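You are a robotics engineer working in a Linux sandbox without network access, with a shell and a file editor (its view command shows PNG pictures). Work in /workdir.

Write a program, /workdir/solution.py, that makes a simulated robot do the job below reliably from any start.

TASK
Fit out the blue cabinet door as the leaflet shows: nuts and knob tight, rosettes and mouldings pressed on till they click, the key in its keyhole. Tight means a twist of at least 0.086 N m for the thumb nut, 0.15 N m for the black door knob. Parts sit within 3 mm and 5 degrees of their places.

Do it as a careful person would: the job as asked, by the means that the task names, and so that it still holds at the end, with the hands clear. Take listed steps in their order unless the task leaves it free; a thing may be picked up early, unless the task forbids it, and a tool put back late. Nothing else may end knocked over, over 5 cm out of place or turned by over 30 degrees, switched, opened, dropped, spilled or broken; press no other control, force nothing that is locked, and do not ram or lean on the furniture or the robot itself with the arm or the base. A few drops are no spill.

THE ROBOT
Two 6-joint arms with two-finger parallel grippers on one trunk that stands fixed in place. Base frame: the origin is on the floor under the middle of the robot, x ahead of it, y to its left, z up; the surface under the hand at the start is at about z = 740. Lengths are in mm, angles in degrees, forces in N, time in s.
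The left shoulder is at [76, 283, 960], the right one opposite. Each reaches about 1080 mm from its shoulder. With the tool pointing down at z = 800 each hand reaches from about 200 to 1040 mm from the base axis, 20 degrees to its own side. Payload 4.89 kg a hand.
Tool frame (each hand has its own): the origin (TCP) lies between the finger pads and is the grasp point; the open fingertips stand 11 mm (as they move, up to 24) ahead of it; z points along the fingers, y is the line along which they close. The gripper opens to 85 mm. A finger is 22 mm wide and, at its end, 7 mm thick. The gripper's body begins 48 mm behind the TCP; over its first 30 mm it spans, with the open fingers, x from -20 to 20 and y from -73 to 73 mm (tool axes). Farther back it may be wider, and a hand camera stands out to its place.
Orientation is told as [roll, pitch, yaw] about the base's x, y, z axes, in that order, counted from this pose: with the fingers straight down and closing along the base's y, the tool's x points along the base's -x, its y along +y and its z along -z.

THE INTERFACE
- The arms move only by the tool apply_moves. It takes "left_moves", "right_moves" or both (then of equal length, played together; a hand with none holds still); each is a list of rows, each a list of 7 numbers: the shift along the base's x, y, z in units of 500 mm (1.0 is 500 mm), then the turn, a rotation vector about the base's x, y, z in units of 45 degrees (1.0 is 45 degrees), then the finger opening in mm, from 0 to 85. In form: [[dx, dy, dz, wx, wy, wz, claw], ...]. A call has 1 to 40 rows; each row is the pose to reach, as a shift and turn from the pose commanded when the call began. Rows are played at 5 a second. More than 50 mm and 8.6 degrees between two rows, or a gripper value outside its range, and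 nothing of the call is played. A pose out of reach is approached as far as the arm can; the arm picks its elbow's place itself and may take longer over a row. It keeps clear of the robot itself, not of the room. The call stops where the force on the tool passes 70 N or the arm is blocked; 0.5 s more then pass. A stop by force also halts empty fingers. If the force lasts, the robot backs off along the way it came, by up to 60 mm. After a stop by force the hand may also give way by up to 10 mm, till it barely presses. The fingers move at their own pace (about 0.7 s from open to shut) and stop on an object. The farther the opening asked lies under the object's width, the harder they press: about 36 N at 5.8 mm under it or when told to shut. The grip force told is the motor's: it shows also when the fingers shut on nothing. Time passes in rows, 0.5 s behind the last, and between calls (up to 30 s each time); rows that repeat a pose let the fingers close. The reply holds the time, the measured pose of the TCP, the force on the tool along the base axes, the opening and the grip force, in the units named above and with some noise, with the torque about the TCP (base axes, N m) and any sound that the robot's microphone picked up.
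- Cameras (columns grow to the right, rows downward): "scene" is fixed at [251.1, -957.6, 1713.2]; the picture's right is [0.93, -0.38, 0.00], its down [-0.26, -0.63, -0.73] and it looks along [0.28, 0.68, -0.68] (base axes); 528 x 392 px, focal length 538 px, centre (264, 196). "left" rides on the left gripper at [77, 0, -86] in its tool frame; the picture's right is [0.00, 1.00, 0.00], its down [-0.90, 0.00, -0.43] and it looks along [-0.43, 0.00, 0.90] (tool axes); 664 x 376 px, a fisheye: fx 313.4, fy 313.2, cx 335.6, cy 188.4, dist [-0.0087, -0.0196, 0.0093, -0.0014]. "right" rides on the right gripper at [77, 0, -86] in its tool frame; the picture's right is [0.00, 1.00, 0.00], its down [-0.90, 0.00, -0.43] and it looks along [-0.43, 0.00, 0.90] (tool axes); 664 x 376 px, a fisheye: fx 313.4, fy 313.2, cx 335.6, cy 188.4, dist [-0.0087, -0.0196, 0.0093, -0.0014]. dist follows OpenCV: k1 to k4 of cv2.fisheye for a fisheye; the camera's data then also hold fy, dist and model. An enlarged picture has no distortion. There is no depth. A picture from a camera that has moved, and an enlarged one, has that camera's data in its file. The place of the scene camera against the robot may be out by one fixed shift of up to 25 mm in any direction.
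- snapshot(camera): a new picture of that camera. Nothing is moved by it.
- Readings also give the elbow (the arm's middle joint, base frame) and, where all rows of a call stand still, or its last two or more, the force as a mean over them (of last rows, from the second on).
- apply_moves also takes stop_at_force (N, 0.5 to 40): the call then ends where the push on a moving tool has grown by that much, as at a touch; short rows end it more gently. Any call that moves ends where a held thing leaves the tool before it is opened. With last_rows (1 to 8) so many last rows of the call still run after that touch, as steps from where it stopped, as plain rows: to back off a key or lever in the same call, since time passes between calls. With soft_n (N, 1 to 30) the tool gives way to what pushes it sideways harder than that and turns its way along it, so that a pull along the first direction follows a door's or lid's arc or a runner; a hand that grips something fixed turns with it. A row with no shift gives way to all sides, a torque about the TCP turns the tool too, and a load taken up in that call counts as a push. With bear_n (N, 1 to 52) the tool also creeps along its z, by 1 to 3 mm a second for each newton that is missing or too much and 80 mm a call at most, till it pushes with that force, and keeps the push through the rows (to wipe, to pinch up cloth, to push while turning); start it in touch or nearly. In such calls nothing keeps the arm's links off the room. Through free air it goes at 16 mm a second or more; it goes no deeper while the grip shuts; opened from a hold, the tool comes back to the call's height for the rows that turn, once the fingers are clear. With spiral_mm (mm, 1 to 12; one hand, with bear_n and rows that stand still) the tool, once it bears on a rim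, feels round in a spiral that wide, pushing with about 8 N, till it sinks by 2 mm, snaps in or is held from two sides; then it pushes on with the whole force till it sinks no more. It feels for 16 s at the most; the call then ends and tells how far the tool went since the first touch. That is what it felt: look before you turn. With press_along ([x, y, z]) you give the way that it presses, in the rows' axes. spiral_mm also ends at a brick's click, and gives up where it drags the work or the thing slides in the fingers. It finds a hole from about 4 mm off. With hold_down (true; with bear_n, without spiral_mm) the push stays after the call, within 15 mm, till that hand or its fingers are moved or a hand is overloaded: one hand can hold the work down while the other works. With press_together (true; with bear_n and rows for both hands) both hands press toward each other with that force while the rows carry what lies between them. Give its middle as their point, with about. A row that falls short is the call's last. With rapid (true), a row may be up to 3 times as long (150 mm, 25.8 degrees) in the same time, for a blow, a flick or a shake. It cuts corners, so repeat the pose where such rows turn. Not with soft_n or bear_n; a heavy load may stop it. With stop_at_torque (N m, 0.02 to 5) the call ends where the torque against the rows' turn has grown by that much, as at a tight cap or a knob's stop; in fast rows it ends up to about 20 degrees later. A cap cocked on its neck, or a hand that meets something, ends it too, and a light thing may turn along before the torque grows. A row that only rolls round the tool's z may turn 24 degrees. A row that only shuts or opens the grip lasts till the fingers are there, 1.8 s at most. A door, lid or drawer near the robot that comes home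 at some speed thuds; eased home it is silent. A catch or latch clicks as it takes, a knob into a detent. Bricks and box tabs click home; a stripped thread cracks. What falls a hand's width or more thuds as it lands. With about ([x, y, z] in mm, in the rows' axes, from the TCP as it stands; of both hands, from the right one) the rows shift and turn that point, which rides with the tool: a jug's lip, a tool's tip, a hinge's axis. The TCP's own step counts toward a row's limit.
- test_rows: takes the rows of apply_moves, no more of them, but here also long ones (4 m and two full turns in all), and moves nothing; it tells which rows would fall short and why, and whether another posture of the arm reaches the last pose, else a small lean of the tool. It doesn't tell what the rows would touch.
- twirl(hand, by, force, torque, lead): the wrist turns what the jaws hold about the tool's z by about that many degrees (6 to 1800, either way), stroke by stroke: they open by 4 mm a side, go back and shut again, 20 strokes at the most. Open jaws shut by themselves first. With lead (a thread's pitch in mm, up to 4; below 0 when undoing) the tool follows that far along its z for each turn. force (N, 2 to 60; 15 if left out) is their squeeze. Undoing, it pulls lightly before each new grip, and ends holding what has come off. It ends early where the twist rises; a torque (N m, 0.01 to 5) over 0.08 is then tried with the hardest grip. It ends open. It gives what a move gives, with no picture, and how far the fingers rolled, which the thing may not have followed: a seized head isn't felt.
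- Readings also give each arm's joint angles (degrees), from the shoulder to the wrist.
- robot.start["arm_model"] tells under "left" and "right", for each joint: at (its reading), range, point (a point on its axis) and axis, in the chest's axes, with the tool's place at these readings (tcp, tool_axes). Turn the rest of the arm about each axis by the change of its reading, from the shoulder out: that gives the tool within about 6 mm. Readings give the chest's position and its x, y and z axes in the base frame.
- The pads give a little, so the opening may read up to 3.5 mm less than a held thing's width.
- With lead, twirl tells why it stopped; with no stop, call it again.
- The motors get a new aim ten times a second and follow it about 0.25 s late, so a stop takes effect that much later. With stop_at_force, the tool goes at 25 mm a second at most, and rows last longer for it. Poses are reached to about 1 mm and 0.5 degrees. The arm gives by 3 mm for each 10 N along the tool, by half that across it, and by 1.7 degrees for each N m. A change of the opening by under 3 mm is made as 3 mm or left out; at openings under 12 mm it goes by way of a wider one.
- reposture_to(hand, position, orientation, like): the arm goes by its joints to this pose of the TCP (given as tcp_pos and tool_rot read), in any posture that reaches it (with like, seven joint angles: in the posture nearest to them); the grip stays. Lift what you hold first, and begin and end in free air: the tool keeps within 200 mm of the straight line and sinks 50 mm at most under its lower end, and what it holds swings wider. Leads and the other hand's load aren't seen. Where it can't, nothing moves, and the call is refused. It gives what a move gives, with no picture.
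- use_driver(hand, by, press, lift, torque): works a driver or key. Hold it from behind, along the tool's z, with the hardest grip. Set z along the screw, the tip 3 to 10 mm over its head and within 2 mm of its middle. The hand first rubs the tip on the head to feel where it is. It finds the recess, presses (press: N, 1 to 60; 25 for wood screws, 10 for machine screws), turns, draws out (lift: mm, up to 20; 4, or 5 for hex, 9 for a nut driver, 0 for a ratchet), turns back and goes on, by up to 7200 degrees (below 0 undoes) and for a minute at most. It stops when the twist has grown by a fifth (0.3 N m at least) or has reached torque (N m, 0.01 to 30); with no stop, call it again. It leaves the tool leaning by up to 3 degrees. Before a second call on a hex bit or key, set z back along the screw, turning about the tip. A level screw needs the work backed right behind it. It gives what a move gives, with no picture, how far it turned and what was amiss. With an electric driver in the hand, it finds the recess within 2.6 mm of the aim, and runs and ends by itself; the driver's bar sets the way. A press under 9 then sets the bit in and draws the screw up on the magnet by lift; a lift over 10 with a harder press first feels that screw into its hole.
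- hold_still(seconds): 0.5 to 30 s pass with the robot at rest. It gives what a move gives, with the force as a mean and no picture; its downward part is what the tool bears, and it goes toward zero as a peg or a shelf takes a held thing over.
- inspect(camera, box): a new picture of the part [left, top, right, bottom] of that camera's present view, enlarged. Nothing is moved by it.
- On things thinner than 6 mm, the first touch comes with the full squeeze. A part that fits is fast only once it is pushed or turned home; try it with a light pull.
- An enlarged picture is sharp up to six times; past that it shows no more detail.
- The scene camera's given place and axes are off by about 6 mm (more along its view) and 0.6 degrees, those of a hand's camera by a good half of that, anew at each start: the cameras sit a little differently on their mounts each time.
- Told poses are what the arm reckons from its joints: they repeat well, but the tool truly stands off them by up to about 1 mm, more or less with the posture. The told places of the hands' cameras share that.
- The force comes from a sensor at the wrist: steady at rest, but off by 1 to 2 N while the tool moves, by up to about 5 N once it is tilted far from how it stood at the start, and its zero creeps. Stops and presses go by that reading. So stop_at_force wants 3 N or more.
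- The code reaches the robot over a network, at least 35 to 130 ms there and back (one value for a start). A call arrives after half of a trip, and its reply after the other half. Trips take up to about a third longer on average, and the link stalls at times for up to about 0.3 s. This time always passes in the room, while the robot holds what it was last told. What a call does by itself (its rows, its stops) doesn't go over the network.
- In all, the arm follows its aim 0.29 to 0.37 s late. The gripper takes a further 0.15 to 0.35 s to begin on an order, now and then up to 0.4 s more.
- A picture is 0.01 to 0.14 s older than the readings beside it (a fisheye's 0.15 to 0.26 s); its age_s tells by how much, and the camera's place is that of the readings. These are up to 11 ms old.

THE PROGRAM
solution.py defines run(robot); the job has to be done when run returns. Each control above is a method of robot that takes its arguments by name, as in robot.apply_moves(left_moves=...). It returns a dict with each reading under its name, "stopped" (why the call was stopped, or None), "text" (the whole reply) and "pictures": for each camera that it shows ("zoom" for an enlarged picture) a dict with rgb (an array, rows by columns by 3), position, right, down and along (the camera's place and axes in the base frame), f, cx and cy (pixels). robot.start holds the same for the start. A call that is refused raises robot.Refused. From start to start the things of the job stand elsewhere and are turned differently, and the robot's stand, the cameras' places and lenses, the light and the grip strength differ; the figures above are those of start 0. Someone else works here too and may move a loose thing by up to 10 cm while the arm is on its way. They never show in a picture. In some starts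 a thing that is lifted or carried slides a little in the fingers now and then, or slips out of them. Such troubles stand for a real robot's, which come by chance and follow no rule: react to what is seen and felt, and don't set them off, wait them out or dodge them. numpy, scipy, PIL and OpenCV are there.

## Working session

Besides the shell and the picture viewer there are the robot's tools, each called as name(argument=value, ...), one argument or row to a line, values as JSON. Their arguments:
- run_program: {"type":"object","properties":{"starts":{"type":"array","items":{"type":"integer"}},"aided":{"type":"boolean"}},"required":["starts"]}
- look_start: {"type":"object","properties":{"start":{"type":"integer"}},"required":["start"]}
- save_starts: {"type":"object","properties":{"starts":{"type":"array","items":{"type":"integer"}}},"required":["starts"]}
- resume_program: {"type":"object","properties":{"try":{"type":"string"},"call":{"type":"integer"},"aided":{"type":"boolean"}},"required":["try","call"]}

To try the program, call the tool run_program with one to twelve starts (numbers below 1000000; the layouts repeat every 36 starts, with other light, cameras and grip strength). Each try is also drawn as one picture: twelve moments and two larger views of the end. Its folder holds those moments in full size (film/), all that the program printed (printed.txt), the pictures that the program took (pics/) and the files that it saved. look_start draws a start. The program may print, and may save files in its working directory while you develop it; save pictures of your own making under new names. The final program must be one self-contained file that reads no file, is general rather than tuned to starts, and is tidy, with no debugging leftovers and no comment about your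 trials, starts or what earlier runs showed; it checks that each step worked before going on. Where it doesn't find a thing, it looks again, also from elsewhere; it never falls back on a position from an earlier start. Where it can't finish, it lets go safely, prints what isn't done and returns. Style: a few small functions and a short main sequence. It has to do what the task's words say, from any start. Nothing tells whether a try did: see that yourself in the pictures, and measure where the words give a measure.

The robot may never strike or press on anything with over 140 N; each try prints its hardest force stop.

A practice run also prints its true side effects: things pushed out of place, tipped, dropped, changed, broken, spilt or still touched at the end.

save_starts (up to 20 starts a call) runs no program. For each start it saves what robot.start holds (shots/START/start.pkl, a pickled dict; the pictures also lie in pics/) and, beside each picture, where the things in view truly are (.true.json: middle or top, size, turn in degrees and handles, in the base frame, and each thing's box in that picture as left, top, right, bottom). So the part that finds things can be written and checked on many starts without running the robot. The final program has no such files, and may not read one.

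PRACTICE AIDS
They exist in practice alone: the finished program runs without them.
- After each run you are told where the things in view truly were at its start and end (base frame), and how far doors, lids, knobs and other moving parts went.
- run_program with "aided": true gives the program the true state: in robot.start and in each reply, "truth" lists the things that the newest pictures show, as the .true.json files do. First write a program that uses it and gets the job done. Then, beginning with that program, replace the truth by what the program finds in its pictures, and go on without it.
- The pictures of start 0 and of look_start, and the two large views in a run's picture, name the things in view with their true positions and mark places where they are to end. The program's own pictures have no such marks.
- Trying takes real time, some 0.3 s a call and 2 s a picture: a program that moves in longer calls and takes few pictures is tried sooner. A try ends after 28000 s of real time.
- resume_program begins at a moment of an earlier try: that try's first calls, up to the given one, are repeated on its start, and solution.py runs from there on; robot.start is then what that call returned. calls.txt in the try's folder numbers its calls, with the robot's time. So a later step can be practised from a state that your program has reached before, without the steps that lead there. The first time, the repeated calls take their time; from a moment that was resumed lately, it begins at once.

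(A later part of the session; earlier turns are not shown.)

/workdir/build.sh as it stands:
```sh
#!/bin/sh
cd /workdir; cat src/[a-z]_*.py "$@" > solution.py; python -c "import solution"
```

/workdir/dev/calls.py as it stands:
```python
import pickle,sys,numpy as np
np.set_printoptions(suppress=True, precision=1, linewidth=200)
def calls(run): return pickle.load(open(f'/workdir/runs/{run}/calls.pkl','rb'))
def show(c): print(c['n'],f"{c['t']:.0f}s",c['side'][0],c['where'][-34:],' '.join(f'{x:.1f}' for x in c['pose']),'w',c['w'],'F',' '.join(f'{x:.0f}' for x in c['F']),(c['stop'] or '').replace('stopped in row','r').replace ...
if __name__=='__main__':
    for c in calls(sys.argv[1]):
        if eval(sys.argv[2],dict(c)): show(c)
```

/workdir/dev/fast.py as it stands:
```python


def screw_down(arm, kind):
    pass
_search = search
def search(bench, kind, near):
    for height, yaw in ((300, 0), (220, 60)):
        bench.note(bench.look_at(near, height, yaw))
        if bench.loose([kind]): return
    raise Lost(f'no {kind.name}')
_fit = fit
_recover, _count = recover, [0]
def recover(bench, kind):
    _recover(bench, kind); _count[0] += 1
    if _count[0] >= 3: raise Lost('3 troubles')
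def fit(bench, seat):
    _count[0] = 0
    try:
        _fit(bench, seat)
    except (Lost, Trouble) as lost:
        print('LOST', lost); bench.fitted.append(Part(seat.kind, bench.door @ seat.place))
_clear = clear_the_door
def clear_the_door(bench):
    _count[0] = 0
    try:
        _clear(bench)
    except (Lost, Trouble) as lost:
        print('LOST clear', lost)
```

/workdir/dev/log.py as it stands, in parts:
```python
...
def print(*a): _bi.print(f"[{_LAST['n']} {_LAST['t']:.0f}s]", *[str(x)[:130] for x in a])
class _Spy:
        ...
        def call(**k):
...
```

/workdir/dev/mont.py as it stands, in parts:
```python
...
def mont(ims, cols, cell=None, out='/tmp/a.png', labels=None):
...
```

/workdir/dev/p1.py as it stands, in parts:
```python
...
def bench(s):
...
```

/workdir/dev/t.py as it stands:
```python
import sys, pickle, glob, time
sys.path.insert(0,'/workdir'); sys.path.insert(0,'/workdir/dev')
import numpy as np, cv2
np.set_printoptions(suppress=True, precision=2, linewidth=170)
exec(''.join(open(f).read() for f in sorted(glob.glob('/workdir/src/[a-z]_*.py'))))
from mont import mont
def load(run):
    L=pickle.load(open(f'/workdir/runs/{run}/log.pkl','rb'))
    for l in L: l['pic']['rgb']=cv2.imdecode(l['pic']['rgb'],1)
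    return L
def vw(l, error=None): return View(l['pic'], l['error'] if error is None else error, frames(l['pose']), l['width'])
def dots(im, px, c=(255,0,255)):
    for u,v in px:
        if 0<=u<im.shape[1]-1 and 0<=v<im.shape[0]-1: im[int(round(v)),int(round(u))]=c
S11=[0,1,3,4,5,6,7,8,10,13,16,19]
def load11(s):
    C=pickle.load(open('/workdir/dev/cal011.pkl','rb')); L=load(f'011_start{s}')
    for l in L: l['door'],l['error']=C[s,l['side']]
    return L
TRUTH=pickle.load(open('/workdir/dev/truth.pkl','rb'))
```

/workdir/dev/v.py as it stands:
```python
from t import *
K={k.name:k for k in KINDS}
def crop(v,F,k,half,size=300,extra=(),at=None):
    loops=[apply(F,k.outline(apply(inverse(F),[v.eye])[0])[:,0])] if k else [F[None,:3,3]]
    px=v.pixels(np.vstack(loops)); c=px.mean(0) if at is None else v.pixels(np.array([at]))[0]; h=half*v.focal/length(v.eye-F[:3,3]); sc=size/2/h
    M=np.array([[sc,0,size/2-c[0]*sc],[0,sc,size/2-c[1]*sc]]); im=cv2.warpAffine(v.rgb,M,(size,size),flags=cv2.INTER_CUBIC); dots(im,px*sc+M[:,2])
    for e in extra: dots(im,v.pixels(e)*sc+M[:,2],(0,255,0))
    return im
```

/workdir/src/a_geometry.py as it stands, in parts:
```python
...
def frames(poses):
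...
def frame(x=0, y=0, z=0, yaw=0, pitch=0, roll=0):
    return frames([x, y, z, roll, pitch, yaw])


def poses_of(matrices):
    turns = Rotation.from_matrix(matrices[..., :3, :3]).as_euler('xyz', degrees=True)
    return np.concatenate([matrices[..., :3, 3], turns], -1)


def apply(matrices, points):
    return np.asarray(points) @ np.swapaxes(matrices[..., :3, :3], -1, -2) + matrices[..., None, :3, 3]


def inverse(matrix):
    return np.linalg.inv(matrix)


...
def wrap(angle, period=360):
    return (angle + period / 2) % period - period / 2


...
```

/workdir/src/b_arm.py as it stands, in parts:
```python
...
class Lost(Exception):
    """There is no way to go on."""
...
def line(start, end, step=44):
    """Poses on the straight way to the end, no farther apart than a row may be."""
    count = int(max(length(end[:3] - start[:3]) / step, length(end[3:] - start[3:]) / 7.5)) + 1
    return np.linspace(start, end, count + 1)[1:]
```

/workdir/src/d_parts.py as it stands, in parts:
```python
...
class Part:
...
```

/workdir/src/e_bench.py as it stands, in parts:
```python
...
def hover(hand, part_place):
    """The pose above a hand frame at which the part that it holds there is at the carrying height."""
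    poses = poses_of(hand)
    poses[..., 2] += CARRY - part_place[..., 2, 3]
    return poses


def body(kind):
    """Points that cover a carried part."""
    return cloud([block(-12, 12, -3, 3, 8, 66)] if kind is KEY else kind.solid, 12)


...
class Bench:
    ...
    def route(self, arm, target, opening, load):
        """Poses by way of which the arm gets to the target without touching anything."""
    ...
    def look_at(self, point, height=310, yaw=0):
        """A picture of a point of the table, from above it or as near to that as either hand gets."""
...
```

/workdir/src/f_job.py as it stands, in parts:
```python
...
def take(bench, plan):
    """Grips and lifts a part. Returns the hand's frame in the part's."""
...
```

```bash
cd /workdir && cat > dev/q.py <<'E'
from calls import *
C=calls('016_start5')
print([(c['n'],c['pics'],c['truth'] and len(c['truth'])) for c in C[150:166]])
E
cd dev; python q.py; cd ..; for s in 4 6 2; do echo == $s; python dev/calls.py 016_start$s "plan and 'key' in plan[0]" | sed 's/it sank and bears again, or is held from two sides/SANK/; s/fit\/fit\/install\///; s/it\/install\///; s/the right tool went since the first touch://; s/(right hand)//' | cut -c1-200; done
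```

```text
[(191, [], 16), (192, [], 16), (193, [], 16), (194, [], 16), (195, [], 16), (196, [], 16), (197, [], 16), (198, [], 16), (200, [], 16), (201, [], 16), (202, [], 16), (203, [], 16), (204, [], 16), (205, [], 16), (206, [], 16), (207, [], 16)]
== 4
536 854s r fit/fit/aim/go 330.0 -399.5 1059.5 -0.2 -0.1 -0.1 w 85.3 F 0 -1 0  
537 857s l fit/fit/aim/go 803.4 352.2 898.7 0.2 5.2 85.5 w 13.9 F 1 0 -0  
538 858s l fit/fit/aim/picture/stay 803.7 352.6 898.6 -0.1 5.2 85.5 w 13.9 F 1 -0 -0  
540 860s l bring/take/descend 804.2 353.5 861.2 0.0 5.2 85.0 w 13.9 F 1 0 -1  
541 862s l bring/take/descend 804.3 353.4 826.8 -0.1 5.2 85.0 w 13.9 F 1 -0 0  
542 864s l bring/take/descend 804.2 353.2 810.3 0.0 5.2 85.0 w 13.9 F 1 -1 0  
543 865s l bring/take/stay 804.2 353.1 810.3 0.2 4.5 85.0 w 4.1 F 1 -0 0  
544 867s l bring/take 803.7 353.0 898.0 0.2 4.5 85.0 w 4.1 F 1 0 -1  
545 872s l bring/go 612.4 -22.9 898.5 -0.1 0.8 -60.6 w 4.1 F 1 -1 -0  
546 873s l bring/go 573.7 -98.8 898.4 0.3 -0.1 -89.9 w 4.1 F 1 0 -1  
547 874s l bring 574.3 -98.1 856.0 -0.1 0.1 -90.4 w 4.1 F 1 0 -0  
548 875s l t/fline_up/picture/stay 574.3 -98.1 856.0 -0.1 0.1 -90.4 w 4.1 F 1 0 -0  
550 876s l lower 573.2 -98.9 847.5 0.3 -0.1 -89.9 w 4.1 F 1 0 0  
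551 877s l lower 573.9 -97.9 838.4 0.2 -0.1 -89.9 w 4.1 F 2 -0 -0  
552 879s l lower 574.1 -98.0 833.2 -0.2 0.1 -90.4 w 4.1 F 1 -0 1 r 8 (left hand): TOUCH 
553 897s l stay 574.6 -94.8 832.0 -0.2 0.7 -90.4 w 4.1 F -1 7 5  ['the left tool went since the first touch: [0.8, 3.1, -1.0]']
554 899s l let_go/stay 574.5 -94.8 832.3 -0.3 0.7 -90.4 w 13.9 F 1 0 -0  
555 900s l let_go 574.0 -97.2 849.9 -0.1 0.0 -90.4 w 13.9 F 2 -0 -1  
556 901s l let_go 574.2 -97.0 859.4 -0.1 0.0 -90.4 w 13.9 F 2 -0 -0  
557 902s l picture/stay 574.2 -97.0 859.4 -0.1 0.0 -90.4 w 13.9 F 1 -0 -0  
== 6
471 722s r fit/fit/aim/go 330.3 -399.4 1058.3 0.2 -0.2 0.3 w 85.3 F 0 0 1  
472 725s l fit/fit/aim/go 650.6 429.9 898.7 0.4 5.1 70.4 w 13.7 F -0 -0 -0  
473 726s l fit/fit/aim/picture/stay 650.5 429.9 898.8 0.4 5.1 70.3 w 13.7 F -0 -0 -0  
475 727s l bring/take/descend 650.1 429.6 861.0 -0.1 5.2 70.8 w 13.7 F -0 0 0  
476 729s l bring/take/descend 650.3 429.9 826.2 0.0 5.0 70.8 w 13.7 F -0 -0 -0  
477 731s l bring/take/descend 650.6 429.6 810.6 0.0 5.0 70.8 w 13.7 F -0 -0 -0  
478 732s l bring/take/stay 650.6 429.7 810.6 0.1 5.0 70.8 w 4.0 F -1 -0 -0  
479 734s l bring/take 650.8 429.7 899.7 0.0 5.0 70.8 w 4.0 F -0 -0 -0  
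480 739s l bring/go 524.3 1.9 898.1 -0.2 -0.1 -89.8 w 4.0 F 0 -0 -0  
481 741s l bring 524.1 1.8 855.5 -0.2 -0.2 -90.2 w 4.0 F -0 -0 -0  
482 742s l t/fline_up/picture/stay 524.1 1.8 855.6 -0.2 -0.2 -90.2 w 4.0 F 0 -0 -0  
484 743s l lower 524.7 2.8 848.4 0.2 0.2 -89.7 w 4.0 F -0 -0 0  
485 745s l lower 525.1 2.4 838.2 0.1 0.2 -89.7 w 4.0 F 0 -0 -0  
486 747s l lower 525.0 2.3 833.7 0.1 0.2 -90.2 w 4.0 F -0 -1 -1 r 7 (left hand): TOUCH 
487 764s l stay 525.5 9.8 832.1 0.2 -0.5 -90.7 w 4.0 F 0 -2 4  ['the left tool went since the first touch: [0.6, 7.6, -1.0]']
488 766s l let_go/stay 525.4 9.9 832.2 0.1 -0.5 -90.7 w 14.0 F 0 -0 0  
489 768s l let_go 525.0 11.0 850.5 0.0 0.2 -90.7 w 14.0 F -0 0 -0  
490 768s l let_go 524.3 11.9 859.7 0.0 0.2 -90.7 w 14.0 F 0 -0 -0  
491 769s l picture/stay 524.2 11.8 859.7 0.0 0.2 -90.7 w 14.0 F 0 -0 -0  
== 2
531 813s r fit/fit/aim/go 329.9 -400.0 1059.9 -0.1 -0.3 0.3 w 85.2 F 1 0 0  
532 816s l fit/fit/aim/go 816.4 326.6 899.3 0.0 -4.7 -66.3 w 14.0 F 0 -0 1  
533 817s l fit/fit/aim/picture/stay 816.4 326.8 898.9 0.2 -4.9 -66.2 w 14.0 F 0 -0 0  
535 819s l fit/fit/aim/go 818.9 324.3 898.4 -0.1 5.2 -66.4 w 14.0 F 0 -0 1  
536 820s l fit/fit/aim/picture/stay 819.1 324.4 898.5 -0.1 5.1 -66.4 w 14.0 F 0 -1 1  
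538 821s l bring/take/descend 818.3 324.9 861.0 -0.1 5.1 -66.3 w 14.0 F 1 0 0  
539 823s l bring/take/descend 818.5 324.3 826.6 -0.1 5.1 -66.3 w 14.0 F 0 0 0  
540 825s l bring/take/descend 818.1 324.0 810.9 -0.1 5.2 -66.3 w 14.0 F 0 0 0  
541 827s l bring/take/stay 817.9 324.2 811.0 0.1 4.7 -66.3 w 4.0 F 0 0 0  
542 828s l bring/take 817.8 324.6 898.5 0.0 4.7 -66.3 w 4.0 F 0 -0 -0  
543 832s l bring/go 574.9 -97.6 899.2 0.1 -0.2 -90.0 w 4.0 F 0 -0 -0  
544 834s l bring 573.9 -98.5 856.7 0.1 -0.2 -90.0 w 4.0 F 0 0 0  
545 835s l t/fline_up/picture/stay 573.9 -98.5 856.7 0.1 -0.2 -90.0 w 4.0 F 0 0 -0  
547 836s l lower 574.8 -97.8 848.1 0.1 -0.2 -90.0 w 4.0 F 0 -0 0  
548 837s l lower 574.6 -97.9 839.2 -0.2 0.2 -90.0 w 4.0 F 0 0 0  
549 842s l lower 574.3 -98.4 819.1 -0.2 0.2 -90.0 w 4.0 F 0 -1 1 r 20 (left hand): TOUCH 
550 843s l let_go/stay 574.3 -98.4 819.1 -0.2 0.2 -90.0 w 14.0 F 0 -1 0  
551 844s l let_go 573.8 -98.3 838.6 -0.2 0.2 -90.0 w 14.0 F 0 0 -0  
552 845s l let_go 574.0 -98.2 857.9 -0.1 0.1 -90.0 w 14.0 F 0 -0 0  
553 846s l picture/stay 574.0 -98.3 858.0 0.0 0.1 -90.0 w 14.0 F 0 -0 -0  
```

```bash
cd /workdir/dev && cat > q.py <<'E'
from v import *
ims=[];lab=[]
for s in [2,3,4,5,6,7,8,9,10,13,16]:
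    L=load(f'016_start{s}')
    A=[l for l in L if l['plan'] and l['plan'][0]=='key']
    for l in [A[0],[a for a in A if 'line_up' in a['tag']][0]]:
        v=vw(l)
        if 'aim' in l['tag']:
            F=l['plan'][1]; t=[t for t in l['truth'] if 'key' in t['name']][0]
            ims.append(crop(v,F@frame(0,0,30),None,42,220)); lab.append(f"{s} {t['yaw']} {l['pose'][5]:.0f}")
        else:
            ims.append(crop(v,frames(l['pose'])@frame(0,0,-55),None,42,220)); lab.append(s)
mont(ims,6,labels=lab)
E
python q.py
```

```text
(no output)
```

View /tmp/a.png

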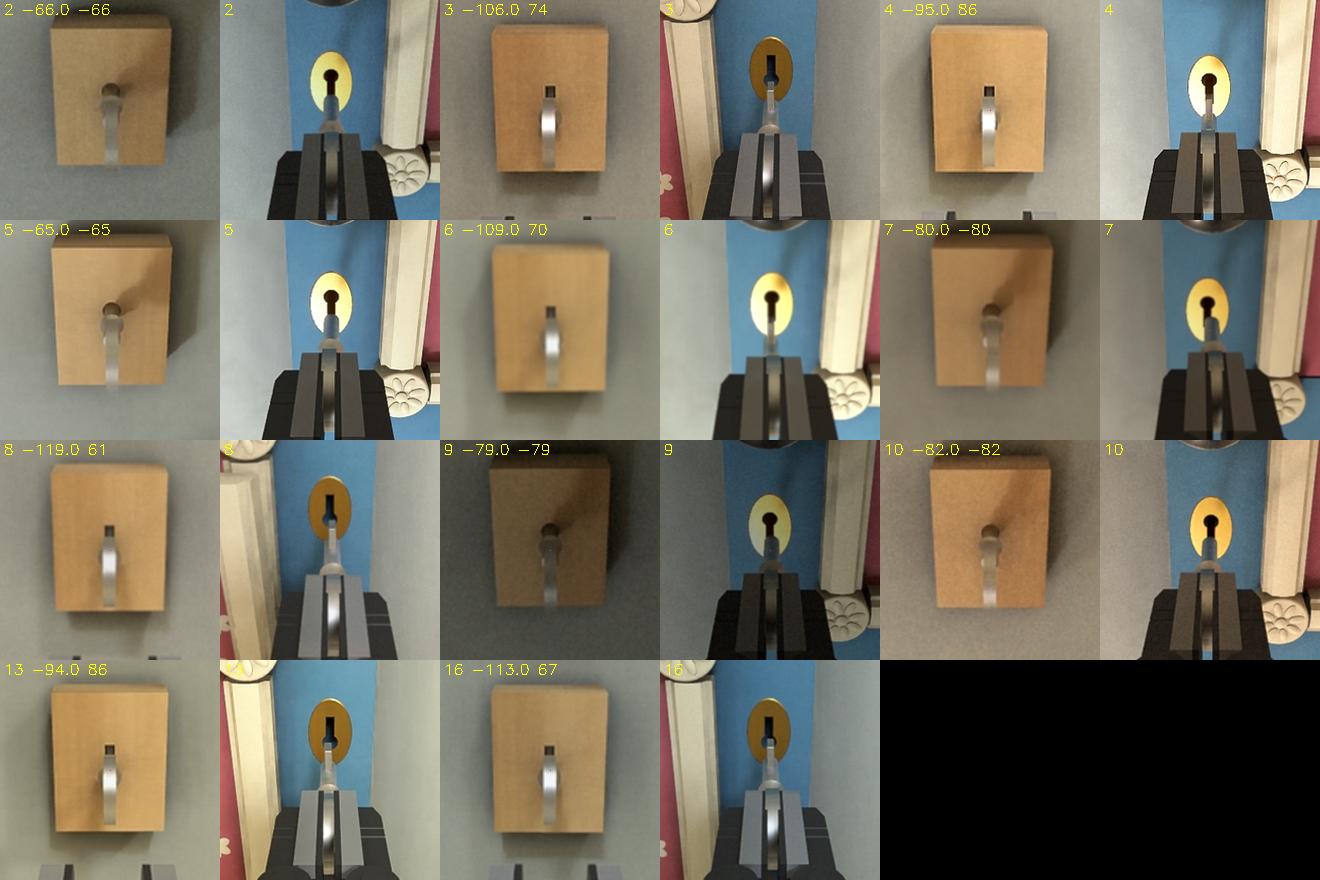

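```bash
cd /workdir/dev && cat > ev.py <<'E'
from v import *
from calls import calls, show
def around(run,n,before=7,after=1):
    C=calls(run); name=None
    for c in C:
        if n-before<=c['n']<=n+after:
            show(c)
def near(truth,at,r=120): return [(t['name'],t['centre'],t['yaw'],t['tilt']) for t in truth or [] if np.hypot(*(np.array(t['centre'][:2])-at[:2]))<r]
def event(run,n,pics=True):
    L=load(run); around(run,n)
    a=[l for l in L if l['n']<n][-1]; b=[l for l in L if l['n']>n][0]
    at=a['plan'][1][:3,3]; print(' plan',a['plan'][0],poses_of(a['plan'][1]),'grip',poses_of(a['plan'][2]))
    print(' before',near(a['truth'],at)); print(' after',near(b['truth'],at,200))
    return [a['pic']['rgb'],b['pic']['rgb']]
if __name__=='__main__':
    ims=[]
    for a in sys.argv[1:]:
        r,n=a.split(':'); print('==',a); ims+=event(r,int(n))
    mont(ims,4,(330,330))
E
python ev.py 016_start1:102 016_start5:84 016_start8:268 016_start3:525 016_start7:398 016_start7:441 016_start5:160 016_start5:482 | cut -c1-330
```

```text
== 016_start1:102
95 142s l or/make_reachable/set_aside/let_go 514.9 -65.6 858.0 0.0 0.0 0.0 w 24.4 F 0 -0 -0  
96 144s l fit/fit/aim/go 560.7 327.2 856.1 -0.2 -0.1 21.2 w 18.4 F 0 -0 -0  
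97 145s l fit/fit/aim/picture/stay 560.7 327.1 856.1 0.0 -0.1 21.2 w 18.4 F 0 -0 -0  
99 147s l fit/fit/install/bring/take/descend 561.2 328.1 818.3 0.1 0.2 21.6 w 18.4 F -0 -0 1  
100 149s l fit/fit/install/bring/take/descend 560.9 327.3 783.9 0.1 0.1 21.6 w 18.4 F -0 0 -0  
101 151s l fit/fit/install/bring/take/descend 561.2 327.4 768.3 0.1 0.1 21.6 w 18.4 F 0 -0 0  
102 152s l fit/fit/install/bring/take/stay 561.2 327.4 768.3 0.1 0.1 21.1 w 0.0 F -0 0 0  
103 154s l it/fit/recover/recover/let_go/stay 561.2 327.4 768.3 0.1 0.1 21.1 w 18.0 F -0 0 0  
 plan hinge [567.6 310.3 740.    0.    0.   21.4] grip [ 0.  18.  28.1  0.   0.   0. ]
 before [('brass hinge', [567.0, 311.0, 746.0], 21.0, 0), ('carved rosette', [671.0, 332.0, 748.0], 66.0, 0)]
 after [('brass hinge', [496.0, 360.0, 746.0], 24.0, 0), ('thumb nut', [689.0, 261.0, 750.0], -34.0, 0), ('thumb nut', [736.0, 413.0, 750.0], 124.0, 0), ('carved rosette', [658.0, 412.0, 748.0], -113.0, 0), ('carved rosette', [655.0, 180.0, 748.0], 22.0, 0), ('carved rosette', [671.0, 332.0, 748.0], 66.0, 0)]
== 016_start5:84
78 123s l fit/fit/aim/go 558.5 -8.5 855.7 0.1 0.0 8.1 w 18.5 F -0 0 0  
79 124s l fit/fit/aim/picture/stay 558.7 -8.2 855.9 0.0 -0.1 8.1 w 18.5 F -1 1 1  
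81 126s l fit/fit/install/bring/take/descend 558.1 -6.7 818.1 0.1 0.0 8.6 w 18.5 F -0 -1 1  
82 128s l fit/fit/install/bring/take/descend 558.1 -7.8 783.9 0.0 0.0 8.6 w 18.5 F -0 0 1  
83 130s l fit/fit/install/bring/take/descend 557.9 -7.9 768.4 0.0 0.0 8.4 w 18.5 F -0 0 1  
84 132s l fit/fit/install/bring/take/stay 557.9 -7.9 768.5 0.0 0.0 8.2 w 0.0 F -0 -0 0  
85 134s l it/fit/recover/recover/let_go/stay 557.9 -7.9 768.5 0.0 0.0 8.2 w 18.2 F -0 -0 1  
 plan hinge [ 556.2    9.8  740.     0.     0.  -171.9] grip [  0.   18.   28.1   0.    0.  180. ]
 before [('brass hinge', [557.0, 9.0, 746.0], -172.0, 0), ('knob backplate', [577.0, 116.0, 744.0], 151.0, 0)]
 after [('brass hinge', [483.0, 40.0, 746.0], 175.0, 0), ('knob backplate', [577.0, 116.0, 744.0], 151.0, 0), ('thumb nut', [717.0, 34.0, 750.0], 28.0, 0), ('thumb nut', [493.0, 178.0, 750.0], -113.0, 0), ('black door knob', [717.0, -77.0, 756.0], -168.0, 0)]
== 016_start8:268
262 409s l fit/fit/aim/go 512.1 289.6 868.2 0.0 -0.1 -0.3 w 37.6 F -0 -1 0  
263 410s l fit/fit/aim/picture/stay 512.4 289.2 868.2 0.2 0.0 -0.3 w 37.6 F -0 -1 1  
265 412s l fit/fit/install/bring/take/descend 512.9 289.9 830.5 -0.3 0.1 0.2 w 37.6 F 0 0 1  
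266 414s l fit/fit/install/bring/take/descend 512.5 289.6 796.1 -0.3 0.1 0.2 w 37.6 F -0 -0 1  
267 416s l fit/fit/install/bring/take/descend 512.8 289.9 780.2 0.2 -0.1 -0.3 w 37.6 F -0 0 1  
268 418s l fit/fit/install/bring/take/stay 512.9 289.9 780.2 0.2 -0.1 -0.3 w 0.0 F -0 -0 1  
269 420s l it/fit/recover/recover/let_go/stay 512.9 289.9 780.1 0.2 -0.1 -0.3 w 38.0 F -0 -0 1  
 plan knob [512.4 289.6 740.    0.    0.   -0. ] grip [ 0.   0.  40.2  0.   0.   0. ]
 before [('black door knob', [513.0, 290.0, 756.0], 90.0, 0)]
 after [('black door knob', [466.0, 318.0, 756.0], 97.0, 0), ('carved rosette', [687.0, 366.0, 748.0], 177.0, 0)]
== 016_start3:525
518 823s r fit/fit/make_reachable/aim/go 789.8 -290.6 922.8 0.2 39.9 118.9 w 24.1 F 1 -1 -0  
519 825s r fit/fit/make_reachable/aim/go 1007.9 -326.0 856.0 0.4 39.8 118.8 w 24.1 F 1 -1 0  
520 826s r it/make_reachable/aim/picture/stay 1008.4 -325.9 855.6 0.2 39.9 118.8 w 24.1 F 1 -1 -1  
522 828s r hable/set_aside/bring/take/descend 1009.0 -325.4 816.5 -0.3 40.1 118.4 w 24.1 F 1 -1 -1  
523 830s r hable/set_aside/bring/take/descend 1008.8 -325.3 783.8 -0.3 40.1 118.5 w 24.1 F 1 -1 -0  
524 832s r hable/set_aside/bring/take/descend 1009.1 -325.5 767.4 -0.3 40.1 118.4 w 24.1 F 1 -1 -0  
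525 834s r eachable/set_aside/bring/take/stay 1009.1 -325.7 767.6 0.3 40.2 118.9 w 0.0 F 1 -1 -0  
526 835s r it/fit/recover/recover/let_go/stay 1009.1 -325.7 767.6 0.3 40.2 118.9 w 24.1 F 1 -1 -0  
 plan short moulding [1022.  -349.6  740.     0.     0.   118.7] grip [27.3  0.  27.5  0.  40.   0. ]
 before []
 after [('long moulding', [918.0, -443.0, 746.0], 98.0, 0)]
== 016_start7:398
391 598s r fit/fit/make_reachable/drag/let_go 810.7 -466.0 858.0 0.0 35.1 98.4 w 0.0 F -1 -2 -1  
392 603s r fit/fit/aim/go 827.1 -455.4 855.6 -0.1 14.1 -47.0 w 24.1 F 1 1 -0  
393 606s r fit/fit/aim/go 838.5 -449.0 854.5 0.2 -0.1 -141.5 w 24.1 F 0 1 -0  
394 607s r fit/fit/aim/picture/stay 838.5 -449.0 854.5 0.2 -0.1 -141.4 w 24.1 F 0 0 0  
396 609s r fit/fit/install/bring/take/descend 839.2 -447.9 816.4 -0.2 -0.2 -141.4 w 24.1 F -0 1 0  
397 611s r fit/fit/install/bring/take/descend 839.5 -448.2 782.0 -0.2 -0.2 -141.4 w 24.1 F 0 0 0  
398 612s r fit/fit/install/bring/take/descend 839.7 -448.7 776.3 0.0 -0.1 -141.4 w 24.1 F 0 -0 0 r 5 (right hand): TOUCH 
399 614s r it/fit/recover/recover/let_go/stay 839.7 -448.7 776.4 0.0 -0.1 -141.4 w 30.0 F 0 0 0  
 plan short moulding [ 810.8 -470.9  740.     0.     0.    38.4] grip [ 36.   0.  26.   0.   0. 180.]
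 before [('long moulding', [783.0, -393.0, 746.0], 180.0, 0)]
 after [('long moulding', [783.0, -393.0, 746.0], 180.0, 0)]
== 016_start7:441
434 685s r fit/fit/aim/go 849.2 -460.4 855.2 -0.2 8.9 -32.5 w 24.1 F 0 1 -0  
435 689s r fit/fit/aim/go 838.8 -448.6 853.9 0.0 0.1 -141.6 w 24.1 F 0 -0 0  
436 690s r fit/fit/aim/picture/stay 839.1 -448.5 853.1 0.0 0.1 -141.5 w 24.1 F 0 0 0  
438 691s r fit/fit/install/bring/take/descend 839.0 -448.1 816.5 0.0 0.1 -141.5 w 24.1 F -0 -0 -0  
439 693s r fit/fit/install/bring/take/descend 839.7 -448.6 782.0 0.0 0.1 -141.5 w 24.1 F -0 -1 0  
440 695s r fit/fit/install/bring/take/descend 839.3 -448.4 767.3 0.1 0.1 -141.5 w 24.1 F -1 0 3  
441 697s r fit/fit/install/bring/take/stay 839.2 -448.6 765.3 0.2 0.1 -141.5 w 0.0 F 0 -0 1  
442 699s r it/fit/recover/recover/let_go/stay 839.2 -448.6 765.3 0.2 0.1 -141.5 w 24.1 F -0 -0 0  
 plan short moulding [ 810.8 -470.9  740.     0.     0.    38.4] grip [ 36.   0.  26.   0.   0. 180.]
 before [('long moulding', [783.0, -393.0, 746.0], 180.0, 0)]
 after [('long moulding', [783.0, -393.0, 746.0], 180.0, 0)]
== 016_start5:160
153 250s l fit/fit/aim/go 683.5 212.6 861.4 0.4 0.2 -0.2 w 24.1 F -1 0 0  
154 251s l fit/fit/aim/picture/stay 683.5 212.6 861.6 0.3 0.0 -0.2 w 24.1 F -1 1 1  
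156 253s l fit/fit/install/bring/take/descend 683.8 212.0 824.6 -0.1 0.1 0.2 w 24.1 F -0 0 2  
157 255s l fit/fit/install/bring/take/descend 683.9 212.5 790.6 -0.1 0.1 0.2 w 24.1 F 0 0 1  
158 257s l fit/fit/install/bring/take/descend 683.9 212.5 774.1 0.2 0.0 -0.1 w 24.1 F 0 0 1  
159 259s l fit/fit/install/bring/take/stay 683.9 212.5 774.0 0.2 0.0 -0.1 w 17.5 F 0 0 2  
160 260s l fit/fit/install/bring/take 683.3 212.5 861.6 0.2 0.0 -0.1 w 0.0 F -0 0 0 r 4 (left hand): the held thing left the tool 
161 262s l it/fit/recover/recover/let_go/stay 683.2 212.6 861.8 0.2 0.0 -0.1 w 24.1 F -0 0 0  
 plan thumb nut [683.4 212.5 740.    0.    0.    0.1] grip [ 0.  0. 34.  0.  0.  0.]
 before [('thumb nut', [685.0, 212.0, 750.0], -53.0, 0)]
 after [('knob backplate', [577.0, 116.0, 744.0], 151.0, 0), ('cabinet key', [844.0, 280.0, 777.0], -65.0, 5), ('thumb nut', [683.0, 213.0, 750.0], -56.0, 0), ('thumb nut', [717.0, 34.0, 750.0], 28.0, 0), ('thumb nut', [493.0, 178.0, 750.0], -113.0, 0), ('carved rosette', [803.0, 134.0, 748.0], -95.0, 0), ('carved rosette', [740
== 016_start5:482
475 766s r fit/fit/aim/go 763.9 -250.1 854.0 -0.1 -0.2 84.8 w 24.1 F 0 0 -0  
476 767s r fit/fit/aim/picture/stay 763.8 -249.7 854.0 -0.1 -0.1 84.7 w 24.1 F -0 0 -0  
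478 769s r fit/fit/install/bring/take/descend 764.0 -249.8 816.2 0.1 -0.1 84.7 w 24.1 F -0 -1 0  
479 771s r fit/fit/install/bring/take/descend 763.7 -249.2 781.6 0.1 0.0 84.7 w 24.1 F 0 -0 0  
480 773s r fit/fit/install/bring/take/descend 763.9 -249.2 766.3 0.1 -0.1 84.2 w 24.1 F 0 -0 0  
481 774s r fit/fit/install/bring/take/stay 763.9 -249.2 766.3 0.1 -0.1 84.2 w 18.2 F 0 -0 0  
482 776s r fit/fit/install/bring/take 763.6 -249.3 854.0 0.0 -0.1 84.2 w 0.0 F -0 -0 -1 r 4 (right hand): the held thing left the tool 
483 778s r it/fit/recover/recover/let_go/stay 763.6 -249.4 854.5 0.1 -0.1 84.2 w 24.1 F -0 -0 -1  
 plan short moulding [ 763.7 -249.5  740.     0.     0.    84.5] grip [ 0.  0. 26.  0.  0.  0.]
 before [('thumb nut', [817.0, -147.0, 790.0], -164.0, 0), ('carved rosette', [784.0, -142.0, 780.0], -7.0, 0), ('long moulding', [700.0, -351.0, 746.0], -80.0, 0)]
 after [('brass hinge', [824.0, -125.0, 778.0], -91.0, 0), ('thumb nut', [817.0, -147.0, 790.0], -164.0, 0), ('thumb nut', [817.0, -103.0, 790.0], 119.0, 0), ('carved rosette', [656.0, -142.0, 780.0], 108.0, 0), ('carved rosette', [784.0, -142.0, 780.0], -7.0, 0), ('long moulding', [700.0, -351.0, 746.0], -80.0, 0)]
```

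View /tmp/a.png

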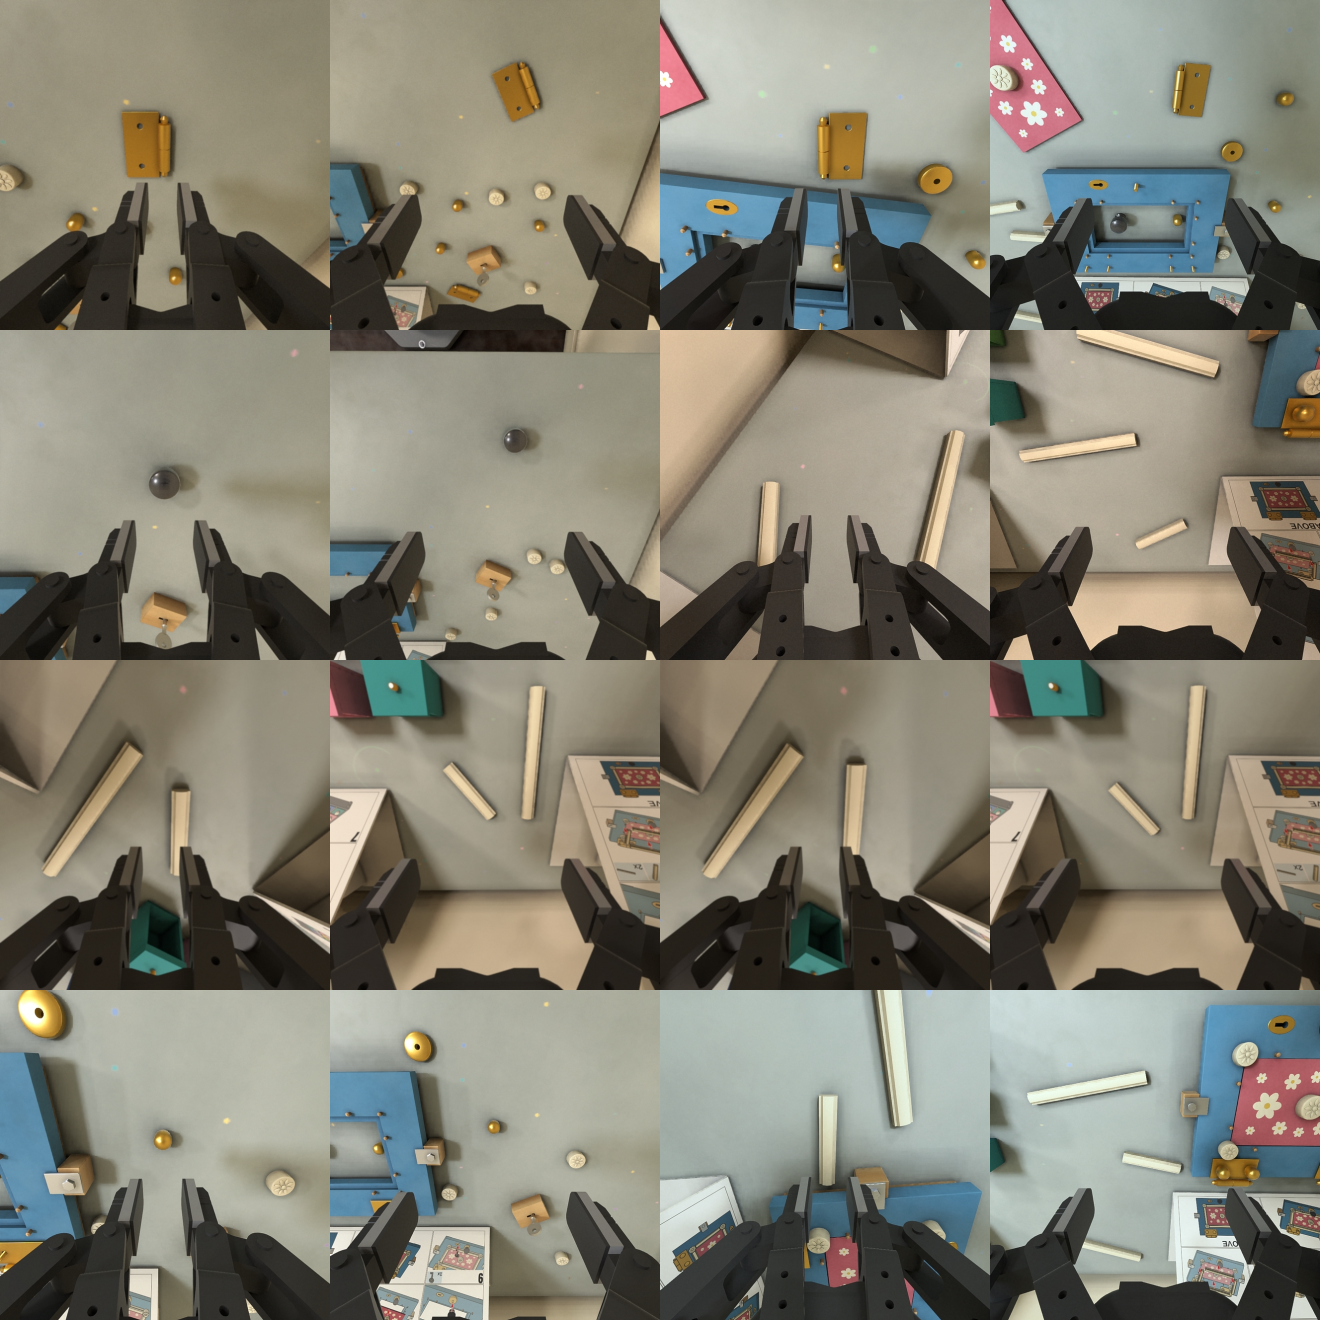

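```bash
cd /workdir/dev && cat > q.py <<'E'
from v import *
from calls import calls
TN={'hinge':'brass hinge','thumb nut':'thumb nut','backplate':'knob backplate','knob':'black door knob','panel':'stencilled panel','rosette':'carved rosette','long moulding':'long moulding','short moulding':'short moulding','key':'cabinet key'}
H={'hinge':6,'thumb nut':10,'backplate':4,'knob':16,'panel':9,'rosette':8,'long moulding':6.5,'short moulding':6.5,'key':37}
import collections
A=collections.defaultdict(list); B=collections.defaultdict(list)
for s in [1,2,3,4,5,6,7,8,9,10,13,16]:
    L=load(f'016_start{s}')
    for l in L:
        if l['plan'] and l['grip'] is not None and l['tag'].endswith(('line_up','set_aside')):
            k=l['plan'][0]; hand=frames(l['pose']); P=hand@inverse(l['grip']); c=apply(P,[[0,0,H[k]]])[0]
            T=[t for t in l['truth'] if t['name']==TN[k] and np.linalg.norm(np.array(t['centre'])-c)<25]
            if not T: continue
            t=T[0]; d=(np.array(t['centre'])-c)@hand[:3,:3]
            dy=wrap(t['yaw']-poses_of(P)[5],180) if K[k].period else 0
            A[k].append(np.r_[d,dy,t['tilt']])
            if np.abs(d).max()>1.8 or t['tilt']>1 or abs(dy)>1.5: print(s,l['n'],k,d,dy,t['tilt'],l['pose'][3:], l['width'])
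for k in A: print(k,len(A[k]),np.median(A[k],0),np.std(A[k],0))
E
python q.py
```

```text
1 325 panel [ 1.9 -0.2  0.1] 0.19982546698616943 0 [ 0.1 -0.1 -0.2] 31.6
2 546 key [-2.   0.   0.3] 0.008751587825003071 0 [  0.1  -0.2 -90. ] 4.0
4 549 key [ 0.7 -0.2  0.3] 0.3912524605499925 9 [ -0.1   0.1 -90.4] 4.1
5 124 hinge [ 1.3 -0.8 -1.4] -1.1517637109413386 3 [  0.2 -15.    0.1] 11.9
5 404 rosette [ 1.6  0.6 -1.9] 0 0 [ -0.1  -0.1 -44.8] 25.7
5 425 rosette [ 2.1 -0.  -0.6] 0 0 [  0.  -15.1   0.1] 25.7
6 483 key [ 2.1  0.  -0. ] 0.18249685144155592 11 [ -0.2  -0.2 -90.2] 4.0
8 90 long moulding [ 3.3  0.  -3. ] 0.0 5 [ 0.  40.1 -0. ] 18.2
10 478 key [-2.5  0.3  0.3] -0.008747539449970532 0 [ -0.1   0.1 -90. ] 4.1
13 504 key [ 2.6 -0.1 -0.5] -0.0912511381571619 1 [-0.1  0.  90.1] 4.0
16 419 short moulding [ 0.5 -0.4 -1.7] -90.0 2 [-0.1  0.1 -0. ] 17.9
thumb nut 61 [-0.6  0.1 -0.   0.   0. ] [0.7 0.5 0.3 0.  0.4]
hinge 29 [ 0.2 -0.  -0.2  0.1  0. ] [0.6 0.5 0.4 0.4 0.6]
backplate 12 [-0.2  0.2  0.7  0.   0. ] [0.6 0.3 0.3 0.  0.3]
knob 12 [-0.1 -0.  -0.1  0.   0. ] [0.5 0.3 0.2 0.  0.4]
panel 12 [ 0.2  0.1 -0.1  0.1  0. ] [0.8 0.4 0.3 0.3 0. ]
rosette 61 [0.1 0.1 0.  0.  0. ] [0.7 0.5 0.4 0.  0.3]
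long moulding 26 [ 0.  -0.1  0.1  0.   0. ] [0.9 0.4 0.7 0.2 1. ]
key 11 [ 0.7  0.  -0.   0.   0. ] [1.8 0.3 0.3 0.2 3.8]
short moulding 1 [  0.5  -0.4  -1.7 -90.    2. ] [0. 0. 0. 0. 0.]
```

```bash
cd /workdir/dev && cat > q2.py <<'E'
from v import *
from calls import calls
import collections
A=collections.defaultdict(list)
for s in [1,2,3,4,5,6,7,8,9,10,13,16]:
    C=calls(f'016_start{s}')
    for i,c in enumerate(C):
        if c['where'].endswith('install/lower') and not C[i+1]['where'].endswith('lower'):
            k,_,grip,goal=c['plan']; z=(goal@grip)[2,3]; d=C[i+1]
            t=f"{c['pose'][2]-z:.1f}"
            if 'bear_n' in d['opts']: t+=f">{d['pose'][2]-z:.1f}"+('' if d['stop'] else '!')+('s' if 'snap' in str(d['extra']) else '')
            A[k].append(t)
for k in A: print(k,' '.join(A[k]))
E
python q2.py
```

```text
hinge 1.2 0.5 0.4 0.1 0.4 0.4 0.4 0.0 -0.0 -0.4 0.7 -0.4 -0.3 -0.0 -0.2 0.1 -0.2 -0.2 0.3 -0.2 0.5 -0.3 0.6 -0.7
thumb nut 4.9>4.9 5.5>5.5 5.1>5.0 5.8>5.7 5.1>5.0 5.2 5.8>5.3 4.9>4.9 5.1>5.0 5.0 5.0 4.8>4.8 5.3>5.3 5.0 4.8 5.6 5.2>5.1 5.1>5.0 5.2 4.7 4.9 4.8 5.3>5.2 4.4 4.7 8.8>5.1 5.1>5.1 4.9>4.9 5.4 4.9 4.9 4.7 4.8 4.8 4.9 4.9 5.0>4.9 5.1 5.2 6.2>4.6 4.8>4.7 4.8 4.8>4.7 4.4 5.6 4.9 5.2 4.6>4.6
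backplate -0.1 0.0 0.6 0.5 0.7 0.4 0.4 -0.4 -0.3 -0.3 -0.1 -0.1
knob 6.3 8.2 6.3 5.8 6.3 5.9 6.0 6.1 6.1 6.5 6.3
panel 3.0>0.3! -0.1 0.1 0.3 0.0 0.8 0.0 0.5 0.0 4.3>-0.2 3.7>-0.6! 0.2
rosette 1.6>0.1s 1.9>0.3s 1.2>0.0s 5.3>-2.7s 1.3>-2.2s 1.3>-2.7s 1.2>-2.5s 1.0>-2.4s 0.9>-2.7s 1.2>-0.7s 6.1>-1.0s 5.1>-2.8s 1.2>-0.2s 0.7>-2.0s 1.1>-0.3s 1.3>-0.8s 1.3>-2.8s 1.1>-1.1s 2.5>-2.7s 1.4>-3.1s 5.0>-1.5s 1.1>-2.6s 1.4>-2.5s 5.4>-3.1s 1.6>-2.5s 1.1>-2.5s 5.4>-2.6s 1.3>-2.6s 1.4>-2.4s 1.3>-0.1s 4.9>-2.4s 1.0>-2.5s 1.1>-0.3s 1.2>0.0s 1.7>-3.1s 6.3>-3.0s 0.6>-2.6s 1.0>-2.8s 4.9>-2.6s 5.5>-0.5s 1.6>-0.6s 5.1>-0.7s 1.7>-2.3s 1.0>-2.5s 1.4>0.1s 5.4>-2.9s 5.1>-2.2s 1.1>-0.1s
short moulding 5.4>0.1 14.4>13.8! 2.3>-1.3s 1.4>-0.6s 0.5>-1.8s 5.7>-0.1s 0.7>-0.8s 1.6>-1.0s 5.7>-1.2s 5.4>-0.9s 1.1>-1.3s 1.9>-1.8s 1.5>0.3s 6.0>0.2s 0.8>-0.6s 1.0>-1.2s 1.2>-1.5s 1.6>-2.0s 9.9>-2.1s 2.2>-1.6
long moulding 1.6>-0.2s 1.4>-0.7 1.9>-1.7s 4.9>0.1 1.3>-2.4s 0.7>-1.5 9.4>-0.8s 1.9>-0.8 5.7>-1.4s 5.6>-1.6 10.2>-1.3s 1.1>-0.8 1.2>-0.5s 7.6>-1.4 6.6>-1.9s 5.8>1.2 14.1>14.1! 5.7>-0.5s 5.8>1.4 1.5>-0.9s 1.3>-0.5 9.3>-2.1s 5.6>-1.2 2.1>-1.8s 1.4>0.6
key 0.1 -0.2 14.2>13.0! 0.3 14.7>13.1! -0.4 -0.2 7.2>-0.2! -0.2 13.2>-1.2! -0.3
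```

```bash
cd /workdir && cat > dev/drop.py <<'E'


def clear_the_door(bench): pass
def make_reachable(bench, parts, seat): raise Lost('skip')
def install(bench, plan, seat):
    rng = np.random.default_rng(int(abs(plan.part.at[0] * 1000)))
    arm = plan.arm
    grip = take(bench, plan)
    target = bench.route(arm, hover(plan.goal @ grip, plan.goal), arm.width, apply(inverse(grip), body(seat.kind)))[0]
    way = line(arm.aim, target)[:30]
    k = rng.integers(0, max(len(way) - 2, 1))
    here, ahead = frames(arm.aim), frames(way)
    turns = Rotation.from_matrix(ahead[:, :3, :3] @ here[:3, :3].T).as_rotvec(degrees=True)
    rows = np.c_[(ahead[:, :3, 3] - here[:3, 3]) / 500, turns / 45, np.where(np.arange(len(way)) >= k, seat.kind.width + 12, 0)]
    arm.call('apply_moves', **{arm.side + '_moves': rows.tolist()})
    arm.claw = seat.kind.width + 12
    at = way[min(k + 1, len(way) - 1), :3]
    bench.fitted.append(Part(seat.kind, frame(2000)))
    bench.look_at(at, 230)
    bench.look_at(at, 200, 70)
E
./build.sh dev/fast.py dev/drop.py dev/log.py
```

```text
(no output)
```

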